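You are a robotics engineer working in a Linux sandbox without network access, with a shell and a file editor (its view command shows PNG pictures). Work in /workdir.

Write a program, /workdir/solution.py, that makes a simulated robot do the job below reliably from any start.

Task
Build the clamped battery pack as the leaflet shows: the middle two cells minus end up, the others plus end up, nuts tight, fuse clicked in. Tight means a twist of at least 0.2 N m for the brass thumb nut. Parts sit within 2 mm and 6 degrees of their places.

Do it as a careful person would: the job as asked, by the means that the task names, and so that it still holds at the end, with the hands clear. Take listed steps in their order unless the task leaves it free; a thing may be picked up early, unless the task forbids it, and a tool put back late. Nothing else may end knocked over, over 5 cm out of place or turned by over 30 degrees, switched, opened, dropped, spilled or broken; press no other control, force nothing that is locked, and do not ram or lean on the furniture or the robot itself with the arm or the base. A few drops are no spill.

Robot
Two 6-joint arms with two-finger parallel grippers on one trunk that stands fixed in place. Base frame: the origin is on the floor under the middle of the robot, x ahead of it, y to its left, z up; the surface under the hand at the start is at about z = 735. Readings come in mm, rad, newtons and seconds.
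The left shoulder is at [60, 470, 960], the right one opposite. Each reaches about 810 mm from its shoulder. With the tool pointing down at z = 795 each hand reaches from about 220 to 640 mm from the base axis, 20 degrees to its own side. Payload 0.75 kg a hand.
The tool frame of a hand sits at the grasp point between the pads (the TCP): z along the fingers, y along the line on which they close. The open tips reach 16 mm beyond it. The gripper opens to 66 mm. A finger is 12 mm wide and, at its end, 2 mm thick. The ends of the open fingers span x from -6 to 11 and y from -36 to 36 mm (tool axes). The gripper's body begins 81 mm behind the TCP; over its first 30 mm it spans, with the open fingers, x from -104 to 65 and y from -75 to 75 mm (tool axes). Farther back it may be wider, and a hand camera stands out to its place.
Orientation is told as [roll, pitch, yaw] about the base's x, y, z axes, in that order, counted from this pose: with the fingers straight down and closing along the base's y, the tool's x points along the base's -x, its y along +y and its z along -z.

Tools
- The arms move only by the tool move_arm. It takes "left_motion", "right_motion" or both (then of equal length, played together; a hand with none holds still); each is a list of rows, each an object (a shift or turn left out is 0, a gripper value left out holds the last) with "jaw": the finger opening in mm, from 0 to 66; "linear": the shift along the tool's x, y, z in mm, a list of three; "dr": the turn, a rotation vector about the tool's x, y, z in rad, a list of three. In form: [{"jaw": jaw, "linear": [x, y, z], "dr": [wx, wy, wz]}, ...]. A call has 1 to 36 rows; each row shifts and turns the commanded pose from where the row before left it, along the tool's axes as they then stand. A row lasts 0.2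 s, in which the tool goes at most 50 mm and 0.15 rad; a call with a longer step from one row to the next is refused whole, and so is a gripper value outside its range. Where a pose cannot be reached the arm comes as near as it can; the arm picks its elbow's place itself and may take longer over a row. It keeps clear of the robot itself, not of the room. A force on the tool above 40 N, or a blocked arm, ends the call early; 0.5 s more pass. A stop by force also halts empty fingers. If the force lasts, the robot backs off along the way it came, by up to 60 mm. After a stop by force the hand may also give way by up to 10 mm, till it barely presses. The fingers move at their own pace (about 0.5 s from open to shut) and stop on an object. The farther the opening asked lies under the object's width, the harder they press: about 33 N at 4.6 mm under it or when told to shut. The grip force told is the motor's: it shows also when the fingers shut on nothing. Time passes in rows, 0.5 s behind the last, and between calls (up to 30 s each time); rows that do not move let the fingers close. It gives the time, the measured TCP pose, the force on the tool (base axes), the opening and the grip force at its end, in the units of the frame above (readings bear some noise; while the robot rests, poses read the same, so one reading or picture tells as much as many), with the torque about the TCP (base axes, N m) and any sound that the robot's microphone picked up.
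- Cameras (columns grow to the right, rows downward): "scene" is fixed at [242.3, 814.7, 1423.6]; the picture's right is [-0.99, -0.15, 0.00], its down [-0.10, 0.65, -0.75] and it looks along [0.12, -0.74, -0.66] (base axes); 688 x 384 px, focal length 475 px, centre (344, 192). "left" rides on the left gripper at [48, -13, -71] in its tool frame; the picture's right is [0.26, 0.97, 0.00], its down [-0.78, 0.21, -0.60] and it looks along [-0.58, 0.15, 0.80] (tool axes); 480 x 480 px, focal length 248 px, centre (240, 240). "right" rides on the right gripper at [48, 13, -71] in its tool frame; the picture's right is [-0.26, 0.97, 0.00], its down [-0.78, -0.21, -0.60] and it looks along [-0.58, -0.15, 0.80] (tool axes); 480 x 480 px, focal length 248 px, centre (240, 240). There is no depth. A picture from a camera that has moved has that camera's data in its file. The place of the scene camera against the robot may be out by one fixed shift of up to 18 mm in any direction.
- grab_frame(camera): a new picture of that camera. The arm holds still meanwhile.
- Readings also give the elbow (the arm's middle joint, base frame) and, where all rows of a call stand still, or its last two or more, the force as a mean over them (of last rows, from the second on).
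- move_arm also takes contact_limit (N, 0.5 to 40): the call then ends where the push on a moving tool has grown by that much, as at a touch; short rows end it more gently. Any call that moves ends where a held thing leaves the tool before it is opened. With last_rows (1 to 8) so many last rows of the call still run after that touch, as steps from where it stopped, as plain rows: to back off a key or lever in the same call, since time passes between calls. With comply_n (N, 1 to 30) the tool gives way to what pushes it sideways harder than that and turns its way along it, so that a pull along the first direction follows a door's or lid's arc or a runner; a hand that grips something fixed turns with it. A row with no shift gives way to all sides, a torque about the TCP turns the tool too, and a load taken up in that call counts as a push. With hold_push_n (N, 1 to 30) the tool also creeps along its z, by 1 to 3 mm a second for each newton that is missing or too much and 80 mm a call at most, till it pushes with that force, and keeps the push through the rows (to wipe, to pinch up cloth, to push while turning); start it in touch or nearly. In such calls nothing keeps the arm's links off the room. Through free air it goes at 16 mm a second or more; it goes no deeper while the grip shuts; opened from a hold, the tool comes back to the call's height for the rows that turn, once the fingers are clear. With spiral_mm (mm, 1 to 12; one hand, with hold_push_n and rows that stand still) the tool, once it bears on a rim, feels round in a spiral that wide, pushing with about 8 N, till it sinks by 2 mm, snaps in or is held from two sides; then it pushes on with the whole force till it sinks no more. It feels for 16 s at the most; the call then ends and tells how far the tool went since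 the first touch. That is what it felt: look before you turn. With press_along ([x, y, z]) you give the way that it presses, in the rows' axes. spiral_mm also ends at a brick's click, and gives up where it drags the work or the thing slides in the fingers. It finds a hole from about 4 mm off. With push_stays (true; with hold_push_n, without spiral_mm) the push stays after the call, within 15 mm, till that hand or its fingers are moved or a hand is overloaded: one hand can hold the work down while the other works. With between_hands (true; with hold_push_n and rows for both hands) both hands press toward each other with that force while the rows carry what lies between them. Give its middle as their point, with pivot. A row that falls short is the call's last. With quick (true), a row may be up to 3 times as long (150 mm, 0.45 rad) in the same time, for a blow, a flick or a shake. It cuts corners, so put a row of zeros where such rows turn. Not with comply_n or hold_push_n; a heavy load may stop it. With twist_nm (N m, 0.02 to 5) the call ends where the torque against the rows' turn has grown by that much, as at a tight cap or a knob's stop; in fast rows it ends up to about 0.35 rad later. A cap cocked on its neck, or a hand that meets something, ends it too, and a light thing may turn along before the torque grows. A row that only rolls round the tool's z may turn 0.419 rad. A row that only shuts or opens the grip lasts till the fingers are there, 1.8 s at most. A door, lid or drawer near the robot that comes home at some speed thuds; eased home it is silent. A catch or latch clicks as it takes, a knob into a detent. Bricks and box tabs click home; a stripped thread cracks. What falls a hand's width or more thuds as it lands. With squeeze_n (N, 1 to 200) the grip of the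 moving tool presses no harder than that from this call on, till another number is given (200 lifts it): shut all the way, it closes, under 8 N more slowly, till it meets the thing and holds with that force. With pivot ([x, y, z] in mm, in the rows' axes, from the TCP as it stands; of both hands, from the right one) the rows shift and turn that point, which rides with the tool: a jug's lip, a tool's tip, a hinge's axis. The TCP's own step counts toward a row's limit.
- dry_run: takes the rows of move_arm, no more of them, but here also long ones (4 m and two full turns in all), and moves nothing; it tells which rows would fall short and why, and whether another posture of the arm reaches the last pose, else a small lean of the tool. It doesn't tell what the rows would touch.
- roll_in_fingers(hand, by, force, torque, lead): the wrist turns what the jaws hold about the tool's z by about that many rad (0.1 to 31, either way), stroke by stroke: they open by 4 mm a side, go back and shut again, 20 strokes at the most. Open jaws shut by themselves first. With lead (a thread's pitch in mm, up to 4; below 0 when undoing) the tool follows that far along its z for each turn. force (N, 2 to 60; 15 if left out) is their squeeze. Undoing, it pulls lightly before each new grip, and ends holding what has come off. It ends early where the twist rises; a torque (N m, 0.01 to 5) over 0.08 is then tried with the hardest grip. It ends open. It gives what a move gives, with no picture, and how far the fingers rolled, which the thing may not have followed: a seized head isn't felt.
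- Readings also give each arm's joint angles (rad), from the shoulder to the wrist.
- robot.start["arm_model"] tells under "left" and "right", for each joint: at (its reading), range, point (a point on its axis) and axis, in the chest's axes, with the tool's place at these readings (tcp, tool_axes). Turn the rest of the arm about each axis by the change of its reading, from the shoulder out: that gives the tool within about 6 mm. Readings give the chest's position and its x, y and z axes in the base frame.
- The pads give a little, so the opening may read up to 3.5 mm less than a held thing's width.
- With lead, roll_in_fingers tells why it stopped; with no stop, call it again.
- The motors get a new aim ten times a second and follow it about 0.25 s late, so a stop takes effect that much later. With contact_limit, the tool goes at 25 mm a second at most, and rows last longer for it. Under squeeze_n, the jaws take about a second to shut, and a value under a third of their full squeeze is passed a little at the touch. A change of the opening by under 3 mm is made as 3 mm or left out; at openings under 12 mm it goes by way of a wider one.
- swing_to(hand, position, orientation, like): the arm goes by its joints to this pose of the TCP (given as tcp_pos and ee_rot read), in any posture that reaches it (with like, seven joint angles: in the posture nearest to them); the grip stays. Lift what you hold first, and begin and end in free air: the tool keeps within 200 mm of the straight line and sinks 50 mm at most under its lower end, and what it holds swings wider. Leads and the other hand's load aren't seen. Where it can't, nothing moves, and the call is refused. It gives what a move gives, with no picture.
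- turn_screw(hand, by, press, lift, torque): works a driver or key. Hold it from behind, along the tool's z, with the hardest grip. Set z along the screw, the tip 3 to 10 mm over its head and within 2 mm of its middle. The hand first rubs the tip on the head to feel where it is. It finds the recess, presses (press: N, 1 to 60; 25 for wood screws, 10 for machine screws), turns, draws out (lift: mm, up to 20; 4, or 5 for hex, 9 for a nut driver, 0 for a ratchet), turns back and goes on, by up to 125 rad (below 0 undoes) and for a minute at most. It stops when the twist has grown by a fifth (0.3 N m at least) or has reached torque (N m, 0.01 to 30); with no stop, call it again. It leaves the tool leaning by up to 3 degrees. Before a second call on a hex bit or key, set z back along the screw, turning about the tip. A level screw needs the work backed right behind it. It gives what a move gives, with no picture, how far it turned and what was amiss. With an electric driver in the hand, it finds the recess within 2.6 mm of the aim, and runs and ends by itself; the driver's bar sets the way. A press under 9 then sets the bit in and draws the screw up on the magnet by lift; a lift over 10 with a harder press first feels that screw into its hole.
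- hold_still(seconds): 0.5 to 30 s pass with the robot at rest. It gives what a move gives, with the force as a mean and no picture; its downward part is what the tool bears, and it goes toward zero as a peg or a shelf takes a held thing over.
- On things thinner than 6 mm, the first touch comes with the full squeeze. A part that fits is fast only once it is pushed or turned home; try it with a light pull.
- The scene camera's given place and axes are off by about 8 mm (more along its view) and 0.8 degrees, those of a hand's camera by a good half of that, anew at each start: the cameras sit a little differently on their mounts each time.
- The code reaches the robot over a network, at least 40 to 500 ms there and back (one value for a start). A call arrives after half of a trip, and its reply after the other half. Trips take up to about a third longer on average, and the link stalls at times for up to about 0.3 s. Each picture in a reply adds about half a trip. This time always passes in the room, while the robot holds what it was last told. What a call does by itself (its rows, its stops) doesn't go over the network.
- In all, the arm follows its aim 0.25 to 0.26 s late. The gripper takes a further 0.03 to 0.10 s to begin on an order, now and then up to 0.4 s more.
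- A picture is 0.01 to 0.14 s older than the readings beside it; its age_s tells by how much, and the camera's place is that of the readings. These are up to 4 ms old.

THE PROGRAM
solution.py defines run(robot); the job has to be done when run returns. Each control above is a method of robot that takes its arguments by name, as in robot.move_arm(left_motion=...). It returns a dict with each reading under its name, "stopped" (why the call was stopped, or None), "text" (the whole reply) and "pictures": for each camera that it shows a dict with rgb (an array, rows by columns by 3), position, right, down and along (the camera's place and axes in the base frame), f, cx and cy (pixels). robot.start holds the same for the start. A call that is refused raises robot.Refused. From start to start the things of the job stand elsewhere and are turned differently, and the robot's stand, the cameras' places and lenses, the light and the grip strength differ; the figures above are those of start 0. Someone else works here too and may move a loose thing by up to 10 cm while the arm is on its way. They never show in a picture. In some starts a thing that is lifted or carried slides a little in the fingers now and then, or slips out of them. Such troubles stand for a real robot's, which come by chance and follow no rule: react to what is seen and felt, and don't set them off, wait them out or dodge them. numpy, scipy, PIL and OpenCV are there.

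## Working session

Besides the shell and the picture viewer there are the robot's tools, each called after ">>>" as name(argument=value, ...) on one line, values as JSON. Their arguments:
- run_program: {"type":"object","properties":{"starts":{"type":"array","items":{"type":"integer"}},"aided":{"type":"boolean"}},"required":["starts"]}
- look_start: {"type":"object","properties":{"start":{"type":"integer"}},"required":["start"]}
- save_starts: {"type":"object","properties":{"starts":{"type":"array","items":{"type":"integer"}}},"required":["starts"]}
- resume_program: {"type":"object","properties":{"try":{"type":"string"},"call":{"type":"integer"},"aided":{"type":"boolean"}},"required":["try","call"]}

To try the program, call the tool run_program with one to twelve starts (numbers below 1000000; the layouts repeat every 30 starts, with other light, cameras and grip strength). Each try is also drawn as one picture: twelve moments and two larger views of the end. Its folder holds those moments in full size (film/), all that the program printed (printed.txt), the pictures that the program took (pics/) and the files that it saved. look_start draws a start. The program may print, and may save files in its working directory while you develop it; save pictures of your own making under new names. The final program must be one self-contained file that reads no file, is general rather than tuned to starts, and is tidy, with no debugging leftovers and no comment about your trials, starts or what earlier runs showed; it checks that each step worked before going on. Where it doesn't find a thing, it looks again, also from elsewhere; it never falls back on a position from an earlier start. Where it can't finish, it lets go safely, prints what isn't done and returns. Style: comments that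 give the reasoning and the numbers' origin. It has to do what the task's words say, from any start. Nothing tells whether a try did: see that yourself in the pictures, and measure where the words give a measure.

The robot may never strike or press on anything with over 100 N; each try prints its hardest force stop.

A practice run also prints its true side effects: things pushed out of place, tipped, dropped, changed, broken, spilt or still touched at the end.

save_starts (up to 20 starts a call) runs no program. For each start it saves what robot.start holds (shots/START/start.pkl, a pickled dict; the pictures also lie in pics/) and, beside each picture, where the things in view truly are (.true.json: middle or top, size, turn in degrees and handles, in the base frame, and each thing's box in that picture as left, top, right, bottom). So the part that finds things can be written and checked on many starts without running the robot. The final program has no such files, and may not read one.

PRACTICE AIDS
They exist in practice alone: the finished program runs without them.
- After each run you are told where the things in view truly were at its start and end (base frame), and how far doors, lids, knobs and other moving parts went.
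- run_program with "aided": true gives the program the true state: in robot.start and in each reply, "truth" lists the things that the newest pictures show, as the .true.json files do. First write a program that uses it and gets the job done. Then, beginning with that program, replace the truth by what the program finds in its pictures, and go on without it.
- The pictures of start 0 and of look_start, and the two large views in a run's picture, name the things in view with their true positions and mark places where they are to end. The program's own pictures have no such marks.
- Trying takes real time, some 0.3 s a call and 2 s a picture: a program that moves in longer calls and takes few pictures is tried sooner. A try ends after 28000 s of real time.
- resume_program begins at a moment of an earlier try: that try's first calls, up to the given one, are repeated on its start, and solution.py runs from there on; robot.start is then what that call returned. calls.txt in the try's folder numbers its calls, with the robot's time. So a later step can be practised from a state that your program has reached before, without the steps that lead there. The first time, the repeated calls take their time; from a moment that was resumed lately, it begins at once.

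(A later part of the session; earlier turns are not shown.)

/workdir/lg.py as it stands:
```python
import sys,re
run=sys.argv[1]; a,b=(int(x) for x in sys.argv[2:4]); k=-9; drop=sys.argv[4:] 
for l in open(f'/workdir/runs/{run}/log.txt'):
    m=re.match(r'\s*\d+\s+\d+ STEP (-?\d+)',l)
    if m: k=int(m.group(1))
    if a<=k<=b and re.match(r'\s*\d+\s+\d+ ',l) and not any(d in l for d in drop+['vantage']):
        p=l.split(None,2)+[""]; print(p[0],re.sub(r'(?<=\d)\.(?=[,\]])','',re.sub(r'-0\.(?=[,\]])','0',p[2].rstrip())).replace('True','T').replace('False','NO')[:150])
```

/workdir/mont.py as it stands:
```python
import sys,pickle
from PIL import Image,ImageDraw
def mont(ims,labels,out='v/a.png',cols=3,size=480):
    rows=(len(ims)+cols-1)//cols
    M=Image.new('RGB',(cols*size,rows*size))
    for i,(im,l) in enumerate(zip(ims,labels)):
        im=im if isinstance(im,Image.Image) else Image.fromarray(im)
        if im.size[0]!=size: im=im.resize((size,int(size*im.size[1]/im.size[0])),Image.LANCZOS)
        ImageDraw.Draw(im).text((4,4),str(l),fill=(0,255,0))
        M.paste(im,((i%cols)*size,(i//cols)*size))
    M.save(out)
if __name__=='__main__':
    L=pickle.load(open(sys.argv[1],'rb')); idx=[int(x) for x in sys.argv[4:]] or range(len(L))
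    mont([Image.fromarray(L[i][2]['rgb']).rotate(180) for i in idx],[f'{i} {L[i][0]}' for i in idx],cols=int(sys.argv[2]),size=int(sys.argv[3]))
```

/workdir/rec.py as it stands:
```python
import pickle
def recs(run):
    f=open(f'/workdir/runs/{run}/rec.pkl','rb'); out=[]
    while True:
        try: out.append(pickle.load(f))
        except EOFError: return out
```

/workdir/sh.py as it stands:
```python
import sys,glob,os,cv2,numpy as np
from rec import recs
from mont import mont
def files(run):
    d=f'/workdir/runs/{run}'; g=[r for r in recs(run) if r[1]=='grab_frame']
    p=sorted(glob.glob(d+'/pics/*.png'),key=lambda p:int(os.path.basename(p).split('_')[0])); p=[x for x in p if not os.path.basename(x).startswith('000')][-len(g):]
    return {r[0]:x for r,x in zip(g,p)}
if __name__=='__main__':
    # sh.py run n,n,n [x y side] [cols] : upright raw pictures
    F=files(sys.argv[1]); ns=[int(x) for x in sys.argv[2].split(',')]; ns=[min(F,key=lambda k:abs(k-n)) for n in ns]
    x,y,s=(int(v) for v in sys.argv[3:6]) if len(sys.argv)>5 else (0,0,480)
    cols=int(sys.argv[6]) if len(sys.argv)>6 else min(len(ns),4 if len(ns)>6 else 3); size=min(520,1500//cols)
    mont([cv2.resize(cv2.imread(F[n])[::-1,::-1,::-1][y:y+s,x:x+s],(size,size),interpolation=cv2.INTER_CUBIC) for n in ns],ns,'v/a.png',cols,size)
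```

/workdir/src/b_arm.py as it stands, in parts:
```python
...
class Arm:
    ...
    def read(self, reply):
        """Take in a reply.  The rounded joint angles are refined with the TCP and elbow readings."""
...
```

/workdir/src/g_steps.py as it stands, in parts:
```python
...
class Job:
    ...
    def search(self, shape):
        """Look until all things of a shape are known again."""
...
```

>>> run_program(starts=[141,142,143,147,148,129,160,150,152,153,156,157], aided=true)

```text
start 141: the program ran to its end; ended at 1751 s after 864 calls; force stops 0; side effects: none; picture: runs/041_start141/film.png
truly, at the start (base frame, mm): pack base middle [508.0, 1.0, 786.0], turned 8.0 degrees; narrow copper plate middle [284.0, 277.0, 749.0], turned -84.0 degrees; wide copper plate middle [289.0, 227.0, 749.0], turned -84.0 degrees; wide copper plate middle [295.0, 160.0, 749.0], turned -84.0 degrees; narrow copper plate middle [301.0, 106.0, 749.0], turned -84.0 degrees; lower cell frame middle [410.0, 142.0, 741.0], turned -78.0 degrees; pack cell middle [337.0, -74.0, 771.0], turned -110.0 degrees; pack cell middle [363.0, -127.0, 771.0], turned -110.0 degrees; pack cell middle [309.0, -153.0, 771.0], turned -110.0 degrees; pack cell middle [377.0, -88.0, 771.0], turned -110.0 degrees; pack cell middle [323.0, -113.0, 771.0], turned -110.0 degrees; pack cell middle [348.0, -167.0, 771.0], turned -110.0 degrees; spacer sleeve middle [542.0, -139.0, 758.0], turned 96.0 degrees; spacer sleeve middle [486.0, -97.0, 758.0], turned 143.0 degrees; upper cell frame middle [504.0, 209.0, 740.0], turned -97.0 degrees; terminal plate middle [604.0, 218.0, 744.0], turned -90.0 degrees
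truly, at the end (base frame, mm): pack base middle [394.0, 27.0, 786.0], turned -96.0 degrees; lower cell frame middle [395.0, 26.0, 755.0], turned -95.0 degrees; pack cell middle [385.0, 51.0, 781.0], turned -129.0 degrees; pack cell middle [380.0, 3.0, 781.0], turned -79.0 degrees; pack cell middle [383.0, 27.0, 781.0], turned -69.0 degrees; pack cell middle [405.0, 2.0, 781.0], turned -128.0 degrees; spacer sleeve middle [389.0, -23.0, 784.0], turned 158.0 degrees; upper cell frame middle [395.0, 26.0, 811.0], turned -95.0 degrees; terminal plate middle [395.0, 27.0, 827.0], turned -96.0 degrees; brass thumb nut middle [390.0, -23.0, 833.0], turned 135.0 degrees; brass thumb nut middle [399.0, 76.0, 833.0], turned 72.0 degrees; yellow fuse middle [395.0, 26.0, 843.0], turned -95.0 degrees; plate rest middle [293.0, 187.0, 741.0], turned 6.0 degrees; cell block middle [344.0, -120.0, 746.0], turned -110.0 degrees; swab tube middle [365.0, 375.0, 773.0], turned -90.0 degrees; colour filter middle [297.0, 410.0, 751.0], turned -90.0 degrees
wall 2227 calls 864 cpu 112 288

start 142: the program ran to its end; ended at 1687 s after 871 calls; force stops 0; side effects: none; picture: runs/041_start142/film.png
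truly, at the start (base frame, mm): pack base middle [372.0, 19.0, 786.0], turned -41.0 degrees; narrow copper plate middle [310.0, 320.0, 749.0], turned -97.0 degrees; wide copper plate middle [304.0, 270.0, 749.0], turned -97.0 degrees; wide copper plate middle [296.0, 202.0, 749.0], turned -97.0 degrees; narrow copper plate middle [290.0, 149.0, 749.0], turned -97.0 degrees; lower cell frame middle [403.0, 171.0, 741.0], turned -108.0 degrees; pack cell middle [319.0, -123.0, 771.0], turned -60.0 degrees; pack cell middle [376.0, -138.0, 771.0], turned -60.0 degrees; pack cell middle [361.0, -196.0, 771.0], turned -60.0 degrees; pack cell middle [355.0, -102.0, 771.0], turned -60.0 degrees; pack cell middle [340.0, -159.0, 771.0], turned -60.0 degrees; pack cell middle [397.0, -175.0, 771.0], turned -60.0 degrees; spacer sleeve middle [262.0, -183.0, 758.0], turned 142.0 degrees; spacer sleeve middle [274.0, 17.0, 758.0], turned 11.0 degrees; upper cell frame middle [560.0, 225.0, 740.0], turned -116.0 degrees; terminal plate middle [523.0, -31.0, 744.0], turned -6.0 degrees
truly, at the end (base frame, mm): pack base middle [328.0, 14.0, 786.0], turned -93.0 degrees; lower cell frame middle [329.0, 13.0, 755.0], turned 87.0 degrees; pack cell middle [318.0, 38.0, 781.0], turned -57.0 degrees; pack cell middle [342.0, 36.0, 781.0], turned 31.0 degrees; spacer sleeve middle [326.0, -36.0, 784.0], turned 23.0 degrees; spacer sleeve middle [332.0, 64.0, 784.0], turned -82.0 degrees; upper cell frame middle [329.0, 14.0, 811.0], turned -93.0 degrees; terminal plate middle [329.0, 14.0, 827.0], turned -94.0 degrees; brass thumb nut middle [325.0, -36.0, 833.0], turned -28.0 degrees; brass thumb nut middle [331.0, 64.0, 833.0], turned -112.0 degrees; yellow fuse middle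 [329.0, 14.0, 843.0], turned 86.0 degrees; cell block middle [358.0, -148.0, 746.0], turned -60.0 degrees; plate rest middle [299.0, 230.0, 741.0], turned -7.0 degrees; fuse stand middle [505.0, -205.0, 742.0], turned -90.0 degrees; copper penlight middle [535.0, -340.0, 745.0], turned -87.0 degrees; blue shipping box left front ear middle [354.0, -439.0, 736.0], turned to -0.0 degrees (shut 90.0, open 0.0)
truly, parts that move: blue shipping box left front ear turns from 90 (shut) to 0 (open) degrees: -0 at the start, -0 to -0 on the way, -0 at the end
307  RECOVER the right arm stopped in row 5 (right hand): the held thing left the tool; the commanded p
Trouble: the right arm stopped in row 5 (right hand): the held thing left the tool; the commanded pose is now the measured one.
313  SEARCH cell
wall 2048 calls 871 cpu 127 292

start 143: the program ran to its end; ended at 1439 s after 845 calls; force stops 0; side effects: none; picture: runs/041_start143/film.png
truly, at the start (base frame, mm): pack base middle [529.0, 87.0, 786.0], turned 163.0 degrees; narrow copper plate middle [305.0, 403.0, 749.0], turned -81.0 degrees; wide copper plate middle [313.0, 354.0, 749.0], turned -81.0 degrees; wide copper plate middle [324.0, 287.0, 749.0], turned -81.0 degrees; narrow copper plate middle [332.0, 233.0, 749.0], turned -81.0 degrees; lower cell frame middle [336.0, 122.0, 741.0], turned -147.0 degrees; pack cell middle [314.0, -41.0, 771.0], turned -73.0 degrees; pack cell middle [366.0, -69.0, 771.0], turned -73.0 degrees; pack cell middle [338.0, -121.0, 771.0], turned -73.0 degrees; pack cell middle [354.0, -29.0, 771.0], turned -73.0 degrees; pack cell middle [326.0, -81.0, 771.0], turned -73.0 degrees; pack cell middle [379.0, -109.0, 771.0], turned -73.0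 degrees; spacer sleeve middle [440.0, -29.0, 758.0], turned -3.0 degrees; spacer sleeve middle [541.0, -58.0, 758.0], turned 157.0 degrees; upper cell frame middle [475.0, 290.0, 740.0], turned -82.0 degrees; terminal plate middle [598.0, 229.0, 744.0], turned 99.0 degrees
truly, at the end (base frame, mm): pack base middle [285.0, 75.0, 786.0], turned -93.0 degrees; lower cell frame middle [285.0, 75.0, 755.0], turned 87.0 degrees; pack cell middle [275.0, 99.0, 781.0], turned -98.0 degrees; pack cell middle [299.0, 97.0, 781.0], turned -58.0 degrees; spacer sleeve middle [288.0, 125.0, 784.0], turned -40.0 degrees; spacer sleeve middle [282.0, 26.0, 784.0], turned -158.0 degrees; upper cell frame middle [285.0, 75.0, 811.0], turned -93.0 degrees; terminal plate middle [285.0, 75.0, 827.0], turned -93.0 degrees; brass thumb nut middle [282.0, 25.0, 833.0], turned -92.0 degrees; brass thumb nut middle [287.0, 125.0, 833.0], turned 143.0 degrees; yellow fuse middle [285.0, 74.0, 843.0], turned -94.0 degrees; cell block middle [347.0, -76.0, 746.0], turned -72.0 degrees; plate rest middle [319.0, 314.0, 741.0], turned 9.0 degrees; fuse stand middle [505.0, -155.0, 742.0], turned -90.0 degrees; swab tube middle [365.0, 475.0, 773.0], turned -90.0 degrees
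wall 1830 calls 845 cpu 127 284

start 147: the program ran to its end; ended at 1459 s after 838 calls; force stops 0; side effects: none; picture: runs/041_start147/film.png
truly, at the start (base frame, mm): pack base middle [438.0, 42.0, 786.0], turned 53.0 degrees; narrow copper plate middle [302.0, 312.0, 749.0], turned -80.0 degrees; wide copper plate middle [310.0, 263.0, 749.0], turned -80.0 degrees; wide copper plate middle [322.0, 196.0, 749.0], turned -80.0 degrees; narrow copper plate middle [331.0, 143.0, 749.0], turned -80.0 degrees; lower cell frame middle [294.0, -30.0, 741.0], turned 111.0 degrees; pack cell middle [330.0, -170.0, 771.0], turned -89.0 degrees; pack cell middle [373.0, -212.0, 771.0], turned -89.0 degrees; pack cell middle [332.0, -254.0, 771.0], turned -89.0 degrees; pack cell middle [372.0, -170.0, 771.0], turned -89.0 degrees; pack cell middle [331.0, -212.0, 771.0], turned -89.0 degrees; pack cell middle [374.0, -254.0, 771.0], turned -89.0 degrees; spacer sleeve middle [383.0, -98.0, 758.0], turned -153.0 degrees; spacer sleeve middle [541.0, -197.0, 758.0], turned 126.0 degrees; upper cell frame middle [538.0, 241.0, 740.0], turned -95.0 degrees; terminal plate middle [581.0, -9.0, 744.0], turned -16.0 degrees
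truly, at the end (base frame, mm): pack base middle [372.0, 33.0, 786.0], turned -90.0 degrees; lower cell frame middle [372.0, 33.0, 755.0], turned 90.0 degrees; pack cell middle [360.0, 56.0, 781.0], turned -71.0 degrees; pack cell middle [361.0, 9.0, 781.0], turned -64.0 degrees; pack cell middle [360.0, 32.0, 781.0], turned -21.0 degrees; spacer sleeve middle [372.0, -17.0, 784.0], turned -120.0 degrees; upper cell frame middle [372.0, 32.0, 811.0], turned -90.0 degrees; terminal plate middle [372.0, 32.0, 827.0], turned -90.0 degrees; brass thumb nut middle [371.0, 83.0, 833.0], turned -117.0 degrees; brass thumb nut middle [372.0, -17.0, 833.0], turned -70.0 degrees; yellow fuse middle [372.0, 32.0, 843.0], turned -91.0 degrees; cell block middle [352.0, -212.0, 746.0], turned -89.0 degrees; plate rest middle [317.0, 223.0, 741.0], turned 10.0 degrees; fuse stand middle [488.0, -189.0, 742.0], turned -91.0 degrees; swab tube middle [365.0, 375.0, 773.0], turned -90.0 degrees
wall 1831 calls 838 cpu 104 289

start 148: the program ran to its end; ended at 1838 s after 905 calls; force stops 0; side effects: none; picture: runs/041_start148/film.png
truly, at the start (base frame, mm): pack base middle [592.0, 338.0, 786.0], turned -86.0 degrees; narrow copper plate middle [321.0, 408.0, 749.0], turned -76.0 degrees; wide copper plate middle [334.0, 360.0, 749.0], turned -76.0 degrees; wide copper plate middle [350.0, 294.0, 749.0], turned -76.0 degrees; narrow copper plate middle [364.0, 241.0, 749.0], turned -76.0 degrees; lower cell frame middle [363.0, 44.0, 741.0], turned -138.0 degrees; pack cell middle [281.0, -72.0, 771.0], turned -93.0 degrees; pack cell middle [321.0, -116.0, 771.0], turned -93.0 degrees; pack cell middle [277.0, -156.0, 771.0], turned -93.0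 degrees; pack cell middle [323.0, -74.0, 771.0], turned -93.0 degrees; pack cell middle [279.0, -114.0, 771.0], turned -93.0 degrees; pack cell middle [319.0, -158.0, 771.0], turned -93.0 degrees; spacer sleeve middle [407.0, 144.0, 758.0], turned -157.0 degrees; spacer sleeve middle [578.0, -39.0, 758.0], turned -158.0 degrees; upper cell frame middle [460.0, 294.0, 740.0], turned -110.0 degrees; terminal plate middle [564.0, 73.0, 744.0], turned 30.0 degrees
truly, at the end (base frame, mm): pack base middle [300.0, 57.0, 786.0], turned -94.0 degrees; lower cell frame middle [300.0, 56.0, 755.0], turned -94.0 degrees; pack cell middle [290.0, 81.0, 781.0], turned -93.0 degrees; pack cell middle [314.0, 79.0, 781.0], turned -75.0 degrees; spacer sleeve middle [304.0, 106.0, 784.0], turned 151.0 degrees; upper cell frame middle [301.0, 57.0, 811.0], turned -94.0 degrees; terminal plate middle [301.0, 57.0, 827.0], turned -94.0 degrees; brass thumb nut middle [304.0, 107.0, 833.0], turned 134.0 degrees; brass thumb nut middle [297.0, 7.0, 833.0], turned 128.0 degrees; yellow fuse middle [301.0, 56.0, 843.0], turned -94.0 degrees; cell block middle [301.0, -115.0, 746.0], turned -92.0 degrees; fuse stand middle [505.0, -155.0, 742.0], turned -90.0 degrees; plate rest middle [344.0, 321.0, 741.0], turned 14.0 degrees; swab tube middle [365.0, 475.0, 773.0], turned -90.0 degrees; copper penlight middle [535.0, -290.0, 745.0], turned -87.0 degrees; lens spray middle [365.0, 540.0, 779.0], turned -90.0 degrees
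wall 2321 calls 905 cpu 123 284

start 129: the program ran to its end; ended at 760 s after 297 calls; force stops 0; side effects: none; picture: runs/041_start129/film.png
truly, at the start (base frame, mm): pack base middle [464.0, -21.0, 786.0], turned -93.0 degrees; narrow copper plate middle [301.0, 294.0, 749.0], turned -87.0 degrees; wide copper plate middle [303.0, 244.0, 749.0], turned -87.0 degrees; wide copper plate middle [307.0, 176.0, 749.0], turned -87.0 degrees; narrow copper plate middle [310.0, 122.0, 749.0], turned -87.0 degrees; lower cell frame middle [419.0, 174.0, 741.0], turned -94.0 degrees; pack cell middle [297.0, -112.0, 771.0], turned -98.0 degrees; pack cell middle [333.0, -160.0, 771.0], turned -98.0 degrees; pack cell middle [285.0, -196.0, 771.0], turned -98.0 degrees; pack cell middle [339.0, -119.0, 771.0], turned -98.0 degrees; pack cell middle [291.0, -154.0, 771.0], turned -98.0 degrees; pack cell middle [327.0, -202.0, 771.0], turned -98.0 degrees; spacer sleeve middle [507.0, -220.0, 758.0], turned -56.0 degrees; spacer sleeve middle [362.0, -9.0, 758.0], turned 159.0 degrees; upper cell frame middle [503.0, 234.0, 740.0], turned -97.0 degrees; terminal plate middle [581.0, 69.0, 744.0], turned -15.0 degrees
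truly, at the end (base frame, mm): pack base middle [289.0, 10.0, 786.0], turned -89.0 degrees; narrow copper plate middle [313.0, 254.0, 753.0], turned -87.0 degrees; wide copper plate middle [304.0, 244.0, 749.0], turned -87.0 degrees; wide copper plate middle [307.0, 176.0, 749.0], turned -87.0 degrees; narrow copper plate middle [310.0, 122.0, 749.0], turned -87.0 degrees; lower cell frame middle [419.0, 174.0, 741.0], turned -94.0 degrees; pack cell middle [297.0, -112.0, 771.0], turned -98.0 degrees; pack cell middle [333.0, -160.0, 771.0], turned -98.0 degrees; pack cell middle [339.0, -119.0, 771.0], turned -98.0 degrees; pack cell middle [291.0, -154.0, 771.0], turned -98.0 degrees; spacer sleeve middle [507.0, -220.0, 758.0], turned -56.0 degrees; spacer sleeve middle [362.0, -9.0, 758.0], turned 159.0 degrees; upper cell frame middle [503.0, 234.0, 740.0], turned -97.0 degrees; terminal plate middle [581.0, 69.0, 744.0], turned -15.0 degrees; brass thumb nut middle [582.0, -44.0, 742.0], turned -57.0 degrees; brass thumb nut middle [550.0, -163.0, 742.0], turned -53.0 degrees
90  RECOVER the left arm stopped in row 8 (left hand): the held thing left the tool; the commanded pos
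Trouble: the left arm stopped in row 8 (left hand): the held thing left the tool; the commanded pose is now the measured one.
96  SEARCH narrow plate
156  RECOVER the narrow plate is nowhere to be seen
Trouble: the narrow plate is nowhere to be seen.
163  SEARCH narrow plate
223  RECOVER the narrow plate is nowhere to be seen
Trouble: the narrow plate is nowhere to be seen.
231  SEARCH narrow plate
290  RECOVER the narrow plate is nowhere to be seen
Trouble: the narrow plate is nowhere to be seen.
297 FAIL 0 Trouble('the narrow plate could not be built in')
wall 751 calls 297 cpu 93 283

start 160: the program ran to its end; ended at 1822 s after 899 calls; force stops 0; side effects: none; picture: runs/041_start160/film.png
truly, at the start (base frame, mm): pack base middle [429.0, -85.0, 786.0], turned 4.0 degrees; narrow copper plate middle [373.0, 288.0, 749.0], turned -110.0 degrees; wide copper plate middle [357.0, 241.0, 749.0], turned -110.0 degrees; wide copper plate middle [334.0, 177.0, 749.0], turned -110.0 degrees; narrow copper plate middle [316.0, 126.0, 749.0], turned -110.0 degrees; lower cell frame middle [371.0, 17.0, 741.0], turned 159.0 degrees; pack cell middle [353.0, -161.0, 771.0], turned -89.0 degrees; pack cell middle [396.0, -202.0, 771.0], turned -89.0 degrees; pack cell middle [355.0, -245.0, 771.0], turned -89.0 degrees; pack cell middle [395.0, -160.0, 771.0], turned -89.0 degrees; pack cell middle [354.0, -203.0, 771.0], turned -89.0 degrees; pack cell middle [397.0, -244.0, 771.0], turned -89.0 degrees; spacer sleeve middle [607.0, -124.0, 758.0], turned 35.0 degrees; spacer sleeve middle [537.0, -145.0, 758.0], turned -88.0 degrees; upper cell frame middle [492.0, 221.0, 740.0], turned -88.0 degrees; terminal plate middle [598.0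, 256.0, 744.0], turned 92.0 degrees
truly, at the end (base frame, mm): pack base middle [289.0, -68.0, 786.0], turned -93.0 degrees; lower cell frame middle [289.0, -68.0, 755.0], turned 87.0 degrees; upper cell frame middle [290.0, -68.0, 811.0], turned -93.0 degrees; terminal plate middle [290.0, -68.0, 827.0], turned -93.0 degrees; brass thumb nut middle [287.0, -118.0, 832.0], turned 36.0 degrees; brass thumb nut middle [291.0, -18.0, 833.0], turned 66.0 degrees; yellow fuse middle [290.0, -69.0, 843.0], turned -93.0 degrees; cell block middle [375.0, -202.0, 746.0], turned -89.0 degrees; plate rest middle [344.0, 203.0, 741.0], turned -20.0 degrees; fuse stand middle [580.0, -250.0, 742.0], turned -82.0 degrees; copper penlight middle [535.0, -390.0, 745.0], turned -87.0 degrees; swab tube middle [365.0, 375.0, 773.0], turned -90.0 degrees; blue shipping box left front ear middle [354.0, -489.0, 736.0], turned to -0.0 degrees (shut 90.0, open 0.0); blue shipping box left side middle [441.0, -489.0, 736.0], turned to 0.0 degrees (shut 90.0, open 0.0); colour filter middle [297.0, 410.0, 751.0], turned -90.0 degrees; blue shipping box left back ear middle [527.0, -490.0, 736.0], turned to 0.0 degrees (shut 90.0, open 0.0)
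truly, parts that move: blue shipping box left front ear turns from 90 (shut) to 0 (open) degrees: -0 at the start, -0 to -0 on the way, -0 at the end; blue shipping box left side turns from 90 (shut) to 0 (open) degrees: 0 at the start, 0 to 0 on the way, 0 at the end; blue shipping box left back ear turns from 90 (shut) to 0 (open) degrees: 0 at the start, 0 to 0 on the way, 0 at the end
411  RECOVER the left arm stopped in row 9 (left hand): the held thing left the tool; the commanded pos
Trouble: the left arm stopped in row 9 (left hand): the held thing left the tool; the commanded pose is now the measured one.
419  SEARCH upper frame
wall 2214 calls 899 cpu 97 285

start 150: the program ran to its end; ended at 1637 s after 921 calls; force stops 0; side effects: none; picture: runs/041_start150/film.png
truly, at the start (base frame, mm): pack base middle [447.0, 146.0, 786.0], turned -80.0 degrees; narrow copper plate middle [309.0, 413.0, 749.0], turned -99.0 degrees; wide copper plate middle [301.0, 363.0, 749.0], turned -99.0 degrees; wide copper plate middle [291.0, 296.0, 749.0], turned -99.0 degrees; narrow copper plate middle [283.0, 243.0, 749.0], turned -99.0 degrees; lower cell frame middle [411.0, 349.0, 741.0], turned -101.0 degrees; pack cell middle [296.0, -1.0, 767.0], turned -105.0 degrees; pack cell middle [362.0, -98.0, 771.0], turned -83.0 degrees; pack cell middle [325.0, -144.0, 771.0], turned -83.0 degrees; pack cell middle [357.0, -56.0, 771.0], turned -83.0 degrees; pack cell middle [320.0, -103.0, 771.0], turned -83.0 degrees; pack cell middle [367.0, -139.0, 771.0], turned -83.0 degrees; spacer sleeve middle [464.0, -44.0, 758.0], turned 15.0 degrees; spacer sleeve middle [595.0, 41.0, 758.0], turned -118.0 degrees; upper cell frame middle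 [534.0, 332.0, 740.0], turned -77.0 degrees; terminal plate middle [567.0, 121.0, 744.0], turned 172.0 degrees
truly, at the end (base frame, mm): pack base middle [302.0, 89.0, 786.0], turned 94.0 degrees; lower cell frame middle [302.0, 89.0, 755.0], turned 94.0 degrees; pack cell middle [288.0, 113.0, 781.0], turned -96.0 degrees; spacer sleeve middle [305.0, 39.0, 784.0], turned 65.0 degrees; spacer sleeve middle [299.0, 138.0, 784.0], turned -173.0 degrees; upper cell frame middle [302.0, 89.0, 811.0], turned 94.0 degrees; terminal plate middle [301.0, 89.0, 827.0], turned 94.0 degrees; brass thumb nut middle [298.0, 139.0, 832.0], turned 62.0 degrees; brass thumb nut middle [305.0, 39.0, 833.0], turned -152.0 degrees; yellow fuse middle [301.0, 89.0, 843.0], turned -86.0 degrees; cell block middle [341.0, -100.0, 746.0], turned -83.0 degrees; fuse stand middle [505.0, -155.0, 742.0], turned -90.0 degrees; copper penlight middle [535.0, -290.0, 745.0], turned -87.0 degrees; plate rest middle [295.0, 324.0, 741.0], turned -9.0 degrees; blue shipping box left front ear middle [354.0, -389.0, 736.0], turned to -0.0 degrees (shut 90.0, open 0.0); blue shipping box left side middle [441.0, -389.0, 736.0], turned to 0.0 degrees (shut 90.0, open 0.0)
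truly, parts that move: blue shipping box left front ear turns from 90 (shut) to 0 (open) degrees: -0 at the start, -0 to -0 on the way, -0 at the end; blue shipping box left side turns from 90 (shut) to 0 (open) degrees: 0 at the start, 0 to 0 on the way, 0 at the end
90  RECOVER the left arm stopped in row 20 (left hand): the held thing left the tool; the commanded po
Trouble: the left arm stopped in row 20 (left hand): the held thing left the tool; the commanded pose is now the measured one.
96  SEARCH narrow plate
wall 1984 calls 921 cpu 113 286

start 152: the program ran to its end; ended at 1581 s after 896 calls; force stops 0; side effects: none; picture: runs/041_start152/film.png
truly, at the start (base frame, mm): pack base middle [535.0, -12.0, 786.0], turned -122.0 degrees; narrow copper plate middle [468.0, 331.0, 749.0], turned -94.0 degrees; wide copper plate middle [464.0, 281.0, 749.0], turned -94.0 degrees; wide copper plate middle [459.0, 213.0, 749.0], turned -94.0 degrees; narrow copper plate middle [455.0, 159.0, 749.0], turned -94.0 degrees; lower cell frame middle [379.0, 53.0, 741.0], turned -6.0 degrees; pack cell middle [356.0, -67.0, 771.0], turned -101.0 degrees; pack cell middle [390.0, -116.0, 771.0], turned -101.0 degrees; pack cell middle [340.0, -150.0, 771.0], turned -101.0 degrees; pack cell middle [397.0, -75.0, 771.0], turned -101.0 degrees; pack cell middle [348.0, -109.0, 771.0], turned -101.0 degrees; pack cell middle [382.0, -158.0, 771.0], turned -101.0 degrees; spacer sleeve middle [552.0, 133.0, 758.0], turned 100.0 degrees; spacer sleeve middle [632.0, 104.0, 758.0], turned 102.0 degrees; upper cell frame middle [538.0, 301.0, 740.0], turned -91.0 degrees; terminal plate middle [661.0, 225.0, 744.0], turned 93.0 degrees
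truly, at the end (base frame, mm): pack base middle [349.0, 53.0, 786.0], turned 87.0 degrees; lower cell frame middle [349.0, 52.0, 755.0], turned 87.0 degrees; pack cell middle [339.0, 77.0, 781.0], turned -115.0 degrees; pack cell middle [337.0, 54.0, 781.0], turned 55.0 degrees; spacer sleeve middle [346.0, 2.0, 784.0], turned 0.0 degrees; spacer sleeve middle [352.0, 102.0, 784.0], turned 29.0 degrees; upper cell frame middle [349.0, 53.0, 811.0], turned 87.0 degrees; terminal plate middle [349.0, 53.0, 827.0], turned 87.0 degrees; brass thumb nut middle [346.0, 3.0, 833.0], turned -79.0 degrees; brass thumb nut middle [352.0, 103.0, 832.0], turned -45.0 degrees; yellow fuse middle [349.0, 53.0, 843.0], turned 88.0 degrees; cell block middle [370.0, -111.0, 746.0], turned -101.0 degrees; fuse stand middle [486.0, -193.0, 742.0], turned -107.0 degrees; plate rest middle [461.0, 241.0, 741.0], turned -4.0 degrees; blue shipping box left front ear middle [404.0, -439.0, 736.0], turned to -0.0 degrees (shut 90.0, open 0.0); copper penlight middle [585.0, -340.0, 745.0], turned -87.0 degrees
truly, parts that move: blue shipping box left front ear turns from 90 (shut) to 0 (open) degrees: -0 at the start, -0 to -0 on the way, -0 at the end
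wall 2097 calls 896 cpu 131 290

start 153: the program ran to its end; ended at 1479 s after 862 calls; force stops 0; side effects: none; picture: runs/041_start153/film.png
truly, at the start (base frame, mm): pack base middle [420.0, 165.0, 786.0], turned 103.0 degrees; narrow copper plate middle [320.0, 312.0, 749.0], turned -89.0 degrees; wide copper plate middle [320.0, 262.0, 749.0], turned -89.0 degrees; wide copper plate middle [321.0, 194.0, 749.0], turned -89.0 degrees; narrow copper plate middle [322.0, 140.0, 749.0], turned -89.0 degrees; lower cell frame middle [424.0, -2.0, 741.0], turned -157.0 degrees; pack cell middle [358.0, -170.0, 771.0], turned -71.0 degrees; pack cell middle [412.0, -197.0, 771.0], turned -71.0 degrees; pack cell middle [385.0, -250.0, 771.0], turned -71.0 degrees; pack cell middle [398.0, -157.0, 771.0], turned -71.0 degrees; pack cell middle [372.0, -210.0, 771.0], turned -71.0 degrees; pack cell middle [425.0, -236.0, 771.0], turned -71.0 degrees; spacer sleeve middle [556.0, -228.0, 758.0], turned -34.0 degrees; spacer sleeve middle [398.0, -102.0, 758.0], turned -152.0 degrees; upper cell frame middle [554.0, 204.0, 740.0], turned -108.0 degrees; terminal plate middle [582.0, -4.0, 744.0], turned -48.0 degrees
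truly, at the end (base frame, mm): pack base middle [310.0, -26.0, 786.0], turned -92.0 degrees; lower cell frame middle [310.0, -26.0, 755.0], turned 88.0 degrees; spacer sleeve middle [308.0, -76.0, 784.0], turned 165.0 degrees; upper cell frame middle [310.0, -26.0, 811.0], turned -92.0 degrees; terminal plate middle [311.0, -26.0, 827.0], turned -92.0 degrees; brass thumb nut middle [312.0, 24.0, 833.0], turned -19.0 degrees; brass thumb nut middle [309.0, -76.0, 832.0], turned 128.0 degrees; yellow fuse middle [311.0, -26.0, 843.0], turned 88.0 degrees; cell block middle [392.0, -203.0, 746.0], turned -71.0 degrees; fuse stand middle [499.0, -238.0, 742.0], turned -80.0 degrees; plate rest middle [321.0, 222.0, 741.0], turned 1.0 degrees; copper penlight middle [535.0, -390.0, 745.0], turned -87.0 degrees; swab tube middle [365.0, 375.0, 773.0], turned -90.0 degrees; blue shipping box left front ear middle [354.0, -489.0, 736.0], turned to -0.0 degrees (shut 90.0, open 0.0); blue shipping box left side middle [441.0, -489.0, 736.0], turned to 0.0 degrees (shut 90.0, open 0.0); colour filter middle [297.0, 410.0, 751.0], turned -90.0 degrees
truly, parts that move: blue shipping box left front ear turns from 90 (shut) to 0 (open) degrees: -0 at the start, -0 to -0 on the way, -0 at the end; blue shipping box left side turns from 90 (shut) to 0 (open) degrees: 0 at the start, 0 to 0 on the way, 0 at the end
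wall 1922 calls 862 cpu 90 286

start 156: the program ran to its end; ended at 1488 s after 813 calls; force stops 0; side effects: none; picture: runs/041_start156/film.png
truly, at the start (base frame, mm): pack base middle [332.0, 85.0, 786.0], turned 20.0 degrees; narrow copper plate middle [336.0, 442.0, 749.0], turned -99.0 degrees; wide copper plate middle [329.0, 392.0, 749.0], turned -99.0 degrees; wide copper plate middle [318.0, 325.0, 749.0], turned -99.0 degrees; narrow copper plate middle [310.0, 272.0, 749.0], turned -99.0 degrees; lower cell frame middle [501.0, 166.0, 741.0], turned 90.0 degrees; pack cell middle [328.0, -16.0, 771.0], turned -95.0 degrees; pack cell middle [366.0, -61.0, 771.0], turned -95.0 degrees; pack cell middle [320.0, -99.0, 771.0], turned -95.0 degrees; pack cell middle [370.0, -19.0, 771.0], turned -95.0 degrees; pack cell middle [324.0, -57.0, 771.0], turned -95.0 degrees; pack cell middle [362.0, -103.0, 771.0], turned -95.0 degrees; spacer sleeve middle [450.0, 275.0, 758.0], turned 145.0 degrees; spacer sleeve middle [620.0, 297.0, 758.0], turned -126.0 degrees; upper cell frame middle [420.0, 374.0, 740.0], turned -89.0 degrees; terminal plate middle [574.0, 195.0, 744.0], turned -91.0 degrees
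truly, at the end (base frame, mm): pack base middle [297.0, 92.0, 786.0], turned -89.0 degrees; lower cell frame middle [297.0, 92.0, 755.0], turned 91.0 degrees; pack cell middle [284.0, 116.0, 781.0], turned -107.0 degrees; spacer sleeve middle [296.0, 141.0, 784.0], turned 81.0 degrees; spacer sleeve middle [298.0, 41.0, 784.0], turned 80.0 degrees; upper cell frame middle [297.0, 92.0, 811.0], turned -88.0 degrees; terminal plate middle [298.0, 91.0, 827.0], turned -89.0 degrees; brass thumb nut middle [298.0, 42.0, 833.0], turned 103.0 degrees; brass thumb nut middle [296.0, 142.0, 833.0], turned -152.0 degrees; yellow fuse middle [298.0, 91.0, 843.0], turned -87.0 degrees; cell block middle [345.0, -59.0, 746.0], turned -95.0 degrees; copper penlight middle [535.0, -240.0, 745.0], turned -87.0 degrees; fuse stand middle [625.0, -84.0, 742.0], turned -105.0 degrees; plate rest middle [323.0, 353.0, 741.0], turned -9.0 degrees; blue shipping box left front ear middle [354.0, -339.0, 736.0], turned to -0.0 degrees (shut 90.0, open 0.0); blue shipping box left side middle [441.0, -339.0, 736.0], turned to 0.0 degrees (shut 90.0, open 0.0)
truly, parts that move: blue shipping box left front ear turns from 90 (shut) to 0 (open) degrees: -0 at the start, -0 to -0 on the way, -0 at the end; blue shipping box left side turns from 90 (shut) to 0 (open) degrees: 0 at the start, 0 to 0 on the way, 0 at the end
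wall 1975 calls 813 cpu 104 287

start 157: the program ran to its end; ended at 1500 s after 840 calls; force stops 0; side effects: none; picture: runs/041_start157/film.png
truly, at the start (base frame, mm): pack base middle [331.0, 158.0, 786.0], turned -177.0 degrees; narrow copper plate middle [315.0, 514.0, 749.0], turned -102.0 degrees; wide copper plate middle [305.0, 465.0, 749.0], turned -102.0 degrees; wide copper plate middle [291.0, 399.0, 749.0], turned -102.0 degrees; narrow copper plate middle [280.0, 346.0, 749.0], turned -102.0 degrees; lower cell frame middle [409.0, 381.0, 741.0], turned 106.0 degrees; pack cell middle [294.0, 41.0, 771.0], turned -62.0 degrees; pack cell middle [351.0, 24.0, 771.0], turned -62.0 degrees; pack cell middle [333.0, -33.0, 771.0], turned -62.0 degrees; pack cell middle [331.0, 61.0, 771.0], turned -62.0 degrees; pack cell middle [314.0, 4.0, 771.0], turned -62.0 degrees; pack cell middle [370.0, -13.0, 771.0], turned -62.0 degrees; spacer sleeve middle [429.0, 247.0, 758.0], turned 100.0 degrees; spacer sleeve middle [527.0, 139.0, 758.0], turned 87.0 degrees; upper cell frame middle [520.0, 412.0, 740.0], turned -68.0 degrees; terminal plate middle [519.0, 236.0, 744.0], turned -141.0 degrees
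truly, at the end (base frame, mm): pack base middle [426.0, 117.0, 786.0], turned -91.0 degrees; lower cell frame middle [427.0, 117.0, 755.0], turned -90.0 degrees; pack cell middle [414.0, 118.0, 781.0], turned 117.0 degrees; pack cell middle [415.0, 94.0, 781.0], turned 146.0 degrees; pack cell middle [415.0, 141.0, 781.0], turned 97.0 degrees; spacer sleeve middle [428.0, 167.0, 784.0], turned -126.0 degrees; upper cell frame middle [427.0, 117.0, 811.0], turned -91.0 degrees; terminal plate middle [426.0, 117.0, 827.0], turned -91.0 degrees; brass thumb nut middle [427.0, 167.0, 833.0], turned -58.0 degrees; brass thumb nut middle [426.0, 67.0, 832.0], turned -8.0 degrees; yellow fuse middle [426.0, 117.0, 843.0], turned -92.0 degrees; cell block middle [332.0, 14.0, 746.0], turned -62.0 degrees; fuse stand middle [454.0, -8.0, 742.0], turned -112.0 degrees; plate rest middle [297.0, 426.0, 741.0], turned -12.0 degrees; swab tube middle [365.0, 575.0, 773.0], turned -90.0 degrees; blue shipping box left front ear middle [354.0, -289.0, 736.0], turned to -0.0 degrees (shut 90.0, open 0.0)
truly, parts that move: blue shipping box left front ear turns from 90 (shut) to 0 (open) degrees: -0 at the start, -0 to -0 on the way, -0 at the end
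wall 1809 calls 840 cpu 101 287
```

```bash
cd /workdir && export OMP_NUM_THREADS=1 OPENBLAS_NUM_THREADS=1
python3 chk.py 041 | sed 's/brass ([-0-9, ]*) unseen;//g; s/yellow(0, 0, 843) unseen//' | cut -c1-150; grep -h TIGHT runs/041_*/log.txt | awk '{printf "%s ",$4}'; python3 lg.py 041_start129 0 0 land line held ' pack ' | head -20; python3 sh.py 041_start129 100,103,107,110,167,170
```

```text
041_start129 narrow(-24, 0, 747) unseen; narrow(24, 0, 816) unseen; wide c(12, 0, 747) unseen; wide c(-12, 0, 816) unseen; lower (0, 0, 755) unseen; p
041_start141   
041_start142   
041_start143   
041_start147   
041_start148   
041_start150 narrow(24, 0, 816) [0.1 0.3 0. ] y-1.0 t180 @921;   
041_start152   
041_start153   
041_start156   
041_start157   
041_start160   
0.32 0.31 0.32 0.31 0.27 0.31 0.32 0.28 0.34 0.32 0.30 79 STEP 0 narrow plate into the base wall 377 cpu 63
79 pick narrow plate [304.7,290.3,749] left cost 1.30 w 46.00 lean 0 to [289.8,31.1,752]
85 grip 0.00 44.90
87 picked T narr:0.81/1.00 [-0.7,0.2,1.1]
90 FORGET narrow plate [312.3,217.7,810.4]
96 FINDPACK [0.6,0.2,-0.3,0.1,0.1,0]
96 SEARCH narrow plate
156 RECOVER the narrow plate is nowhere to be seen
163 FINDPACK [0.2,-0.1,0,0,0,0]
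163 SEARCH narrow plate
223 RECOVER the narrow plate is nowhere to be seen
231 FINDPACK [-0.1,-0.4,0.3,0,0,0]
231 SEARCH narrow plate
290 RECOVER the narrow plate is nowhere to be seen
297 FINDPACK [0,0.2,0.1,0,0,0]
297 FAIL 0 Trouble('the narrow plate could not be built in')
```

View /workdir/v/a.png

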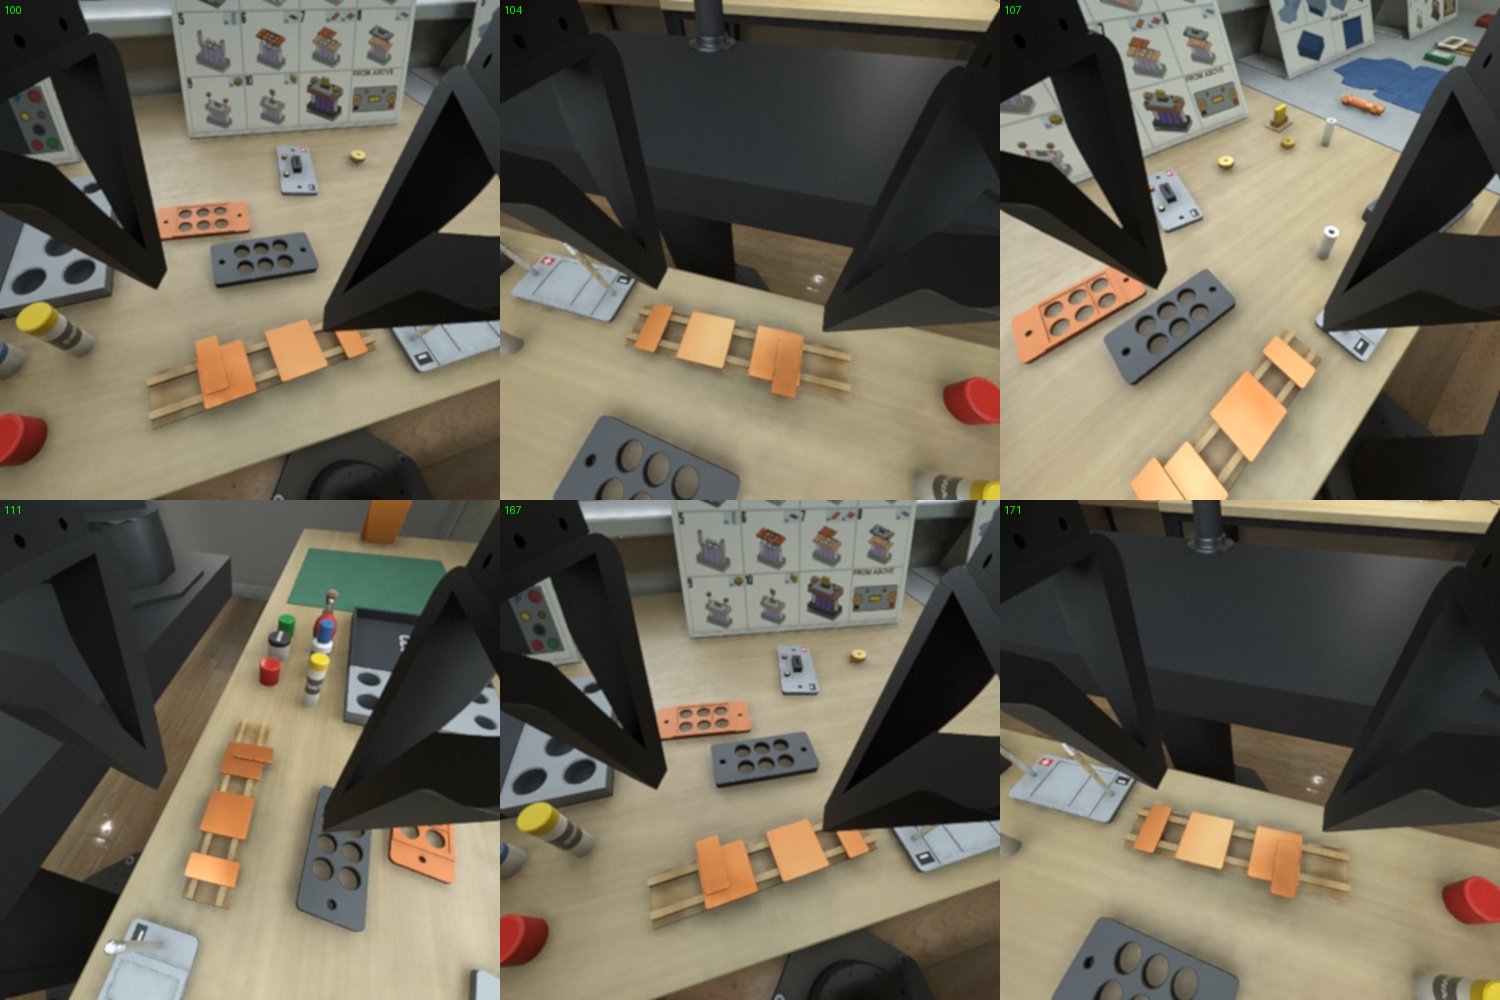

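```bash
cd /workdir && export OMP_NUM_THREADS=1 OPENBLAS_NUM_THREADS=1 && cat > m71.py <<'E'
import glob,re
for d in sorted(glob.glob('runs/0[2-4]*_start*')):
    try: L=open(d+'/log.txt').read().split('\n')
    except: continue
    if not L or 'STEP -2' not in L[0]: continue
    last=None;fail=[l for l in L if ' FAIL ' in l]
    for i,l in enumerate(L):
        m=re.search(r' pick ([a-z ]+) (\[[^\]]*\])',l)
        if m: last=m.groups()
        if 'RECOVER' in l and ('left the tool' in l or 'slipped' in l):
            nxt=next((re.search(r' pick ([a-z ]+) (\[[^\]]*\]).* lean (\d+)',x).groups() for x in L[i:] if ' pick '+last[0] in x),None)
            fg=next((re.search(r'(\[[^\]]*\])',x).group(1) for x in L[max(0,i-2):i+2] if 'FORGET' in x),'')
            r=lambda s:re.sub(r'\.\d?','',s)
            print(d[5:].replace('_start','/'),last[0][:8],r(last[1]),'lost',r(fg),'->',nxt and r(nxt[1])+' l'+nxt[2],fail[0].split('FAIL')[1][:45] if fail else 'ok')
E
python3 m71.py
```

```text
033/17 cell [359,-18,771] lost [395,61,883] -> [351,-59,771] l10  12 Trouble('a cell is nowhere to be seen')
034/21 narrow p [280,280,749] lost [282,276,779] -> [283,277,749] l0 ok
034/21 terminal [602,225,744] lost [570,189,808] -> [582,203,744] l0 ok
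034/22 nut [496,-148,742] lost [499,-146,773] -> [497,-146,742] l0  18 Trouble('no hand can take the fuse')
034/25 upper fr [599,236,739] lost [539,170,822] -> None  11 Trouble('a upper frame is nowhere to be s
037/31 wide pla [284,87,749] lost [286,89,784] -> [287,89,749] l10 ok
037/31 cell [336,-334,771] lost [340,-334,803] -> [337,-335,771] l0 ok
037/36 cell [364,-102,771] lost [366,-104,805] -> [366,-102,771] l18  18 Trouble('the right arm was stopped on its
037/37 nut [555,28,742] lost [555,29,771] -> [553,29,742] l26  17 Trouble('the left arm stopped in row 10 (
037/49 narrow p [337,113,749] lost [338,116,782] -> [338,115,749] l18  16 Trouble('no hand can take the nut')
037/49 wide pla [334,167,749] lost [335,165,782] -> [334,168,749] l18  16 Trouble('no hand can take the nut')
037/49 narrow p [464,29,747] lost [457,29,745] -> [329,286,749] l18  16 Trouble('no hand can take the nut')
038/33 upper fr [547,205,739] lost [314,-9,866] -> None  11 Trouble('the upper frame could not be bui
038/47 cell [310,-52,771] lost [324,-45,867] -> None  4 Trouble('the cell could not be built in')
038/56 upper fr [519,185,739] lost [451,51,842] -> [495,107,739] l0  12 IndexError('list index out of range')
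038/67 wide pla [283,400,749] lost [375,234,843] -> [307,166,749] l10  12 Trouble('the pack is nowhere to be seen')
038/67 wide pla [287,401,749] lost [297,256,864] -> [316,191,819] l0  12 Trouble('the pack is nowhere to be seen')
038/67 wide pla [315,193,815] lost [309,469,985] -> None  12 Trouble('the pack is nowhere to be seen')
038/79 base [479,-107,785] lost [478,-105,853] -> [475,-158,785] l0  18 TypeError("'NoneType' object is not subsc
039/54 terminal [556,171,744] lost [557,169,779] -> [555,169,744] l0 ok
039/62 nut [471,57,742] lost  -> None  17 Trouble('a nut does not get tight')
039/62 nut [471,57,742] lost  -> None  17 Trouble('a nut does not get tight')
039/89 upper fr [591,195,739] lost [594,194,848] -> [595,194,739] l10 ok
039/89 upper fr [595,194,739] lost [457,98,897] -> [462,110,739] l0 ok
039/90 wide pla [303,358,749] lost [319,249,825] -> [322,301,749] l0 ok
040/131 base [400,31,785] lost [401,29,818] -> [390,31,785] l0 ok
040/138 terminal [503,98,744] lost [503,96,798] -> [508,96,744] l10 ok
041/129 narrow p [304,290,749] lost [312,217,810] -> None  0 Trouble('the narrow plate could not be bui
041/142 cell [394,-178,771] lost [396,-177,805] -> [394,-178,771] l0 ok
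041/150 narrow p [311,408,749] lost [375,337,799] -> [284,238,749] l0 ok
041/160 upper fr [493,227,739] lost [488,162,807] -> [498,204,739] l10 ok
```

```bash
cd /workdir && sed -n 60,104p src/c_shapes.py; cat ck.py; python3 - <<'E'
from rec import recs
import re
for run,a in (('041_start129',96),('038_start33',0),('034_start25',0),('033_start17',0),('038_start67',0)):
    L=[l for l in open(f'runs/{run}/log.txt') if 'SEARCH' in l or 'RECOVER' in l]
    print(run,[re.sub(r'\s+',' ',l)[:38] for l in L][:9])
E
```

```text
        """Points, tangents and weights of the edges that face an eye, with the posts' silhouettes."""
        edges = self.edges.copy()
        sight = unit(eye - edges[:, :3])
        one, other = (sight * edges[:, 6:9]).sum(1) > 0.08, (sight * edges[:, 9:12]).sum(1) > 0.08
        edges[one & other, 12] *= self.crease
        parts = [edges[(one | other) & (edges[:, 12] > 0)]]
        for x, y, radius, low, high, weight in self.posts:
            away = eye[:2] - (x, y)
            half = math.acos(min(1, radius / norm(away)))
            for angle in math.atan2(away[1], away[0]) + np.array([half, -half]) if half > 0.3 else ():
                foot = np.array([x + radius * math.cos(angle), y + radius * math.sin(angle), 0])
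                parts.append(Shape('').line(foot + Z * low, foot + Z * high, weight=weight).edges)
        edges = np.vstack(parts)
        broadside = norm(np.cross(edges[:, 3:6], unit(eye - edges[:, :3])), axis=1)     # seen end on, an edge says little
        return edges[:, :3], edges[:, 3:6], edges[:, 12] * broadside

    def hides(self, points, eye, grow=-0.4):
        """Which points the solids, grown by so much, hide from the eye."""
        ray = eye - points
        ray[np.abs(ray) < 1e-6] = 1e-6
        hidden = np.zeros(len(points), bool)
        for low, high in self.boxes:
            a, b = (low - grow - points) / ray, (high + grow - points) / ray
            hidden |= np.maximum(np.minimum(a, b).max(1), 0) < np.minimum(np.maximum(a, b).min(1), 1)
        for x, y, radius, low, high, _ in self.posts:
            off, square = points[:, :2] - (x, y), (ray[:, :2] ** 2).sum(1)
            nearest = -(off * ray[:, :2]).sum(1) / square
            half = np.sqrt(np.maximum(nearest ** 2 - ((off ** 2).sum(1) - (radius + grow) ** 2) / square, 0))
            a, b = (low - grow - points[:, 2]) / ray[:, 2], (high + grow - points[:, 2]) / ray[:, 2]
            hidden |= (np.maximum(np.maximum(nearest - half, np.minimum(a, b)), 0)
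                       < np.minimum(np.minimum(nearest + half, np.maximum(a, b)), 1))
        return hidden

    def skin(self):
        """Points about 3 mm apart on the solids, for working out clearances."""
        span = lambda low, high: np.linspace(low, high, int((high - low) / 3) + 2)
        parts = []
        for low, high in self.boxes:
            points = grid(*map(span, low, high))
            parts.append(points[((points == low) | (points == high))[:, :2].any(1) | (points[:, 2] == high[2])])
        for x, y, radius, low, high, _ in self.posts:
            angle, z = grid(span(0, 2 * math.pi * radius)[1:] / radius, span(low, high)).T
            parts.append(np.c_[x + radius * np.cos(angle), y + radius * np.sin(angle), z])
        return np.vstack(parts)
"""load a checkpoint into the CURRENT source"""
from lib import *
exec(open('/workdir/p_dev.py').read().split('class Rec:')[0]); 
class Rec: pass
def job_at(run,k): return thaw(f'/workdir/runs/{run}/ck{k}.pkl',None)[2]
041_start129 [' 90 174 RECOVER the left arm stopped i', ' 96 189 SEARCH narrow plate ', ' 156 354 RECOVER the narrow plate is n', ' 163 379 SEARCH narrow plate ', ' 223 544 RECOVER the narrow plate is n', ' 231 570 SEARCH narrow plate ', ' 290 735 RECOVER the narrow plate is n']
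038_start33 [' 510 822 RECOVER the left arm stopped ', ' 528 874 SEARCH upper frame ', ' 595 1072 RECOVER a upper frame is now', ' 614 1133 SEARCH upper frame ', ' 681 1331 RECOVER a upper frame is now', ' 700 1392 SEARCH upper frame ', ' 769 1595 RECOVER a upper frame is now', ' 788 1656 SEARCH upper frame ', ' 857 1858 RECOVER a upper frame is now']
034_start25 [' 391 765 RECOVER the left arm stopped ', ' 399 788 SEARCH upper frame ']
033_start17 [' 279 554 RECOVER the left arm stopped ', ' 295 604 SEARCH cell ', ' 370 785 SEARCH sleeve ', ' 526 1118 SEARCH cell ']
038_start67 [' 62 112 SEARCH cell ', ' 141 354 RECOVER the wide plate has sl', ' 491 1012 RECOVER the left arm stopped', ' 593 1216 RECOVER the wide plate has s', ' 850 2002 RECOVER the pack is nowhere ']
```

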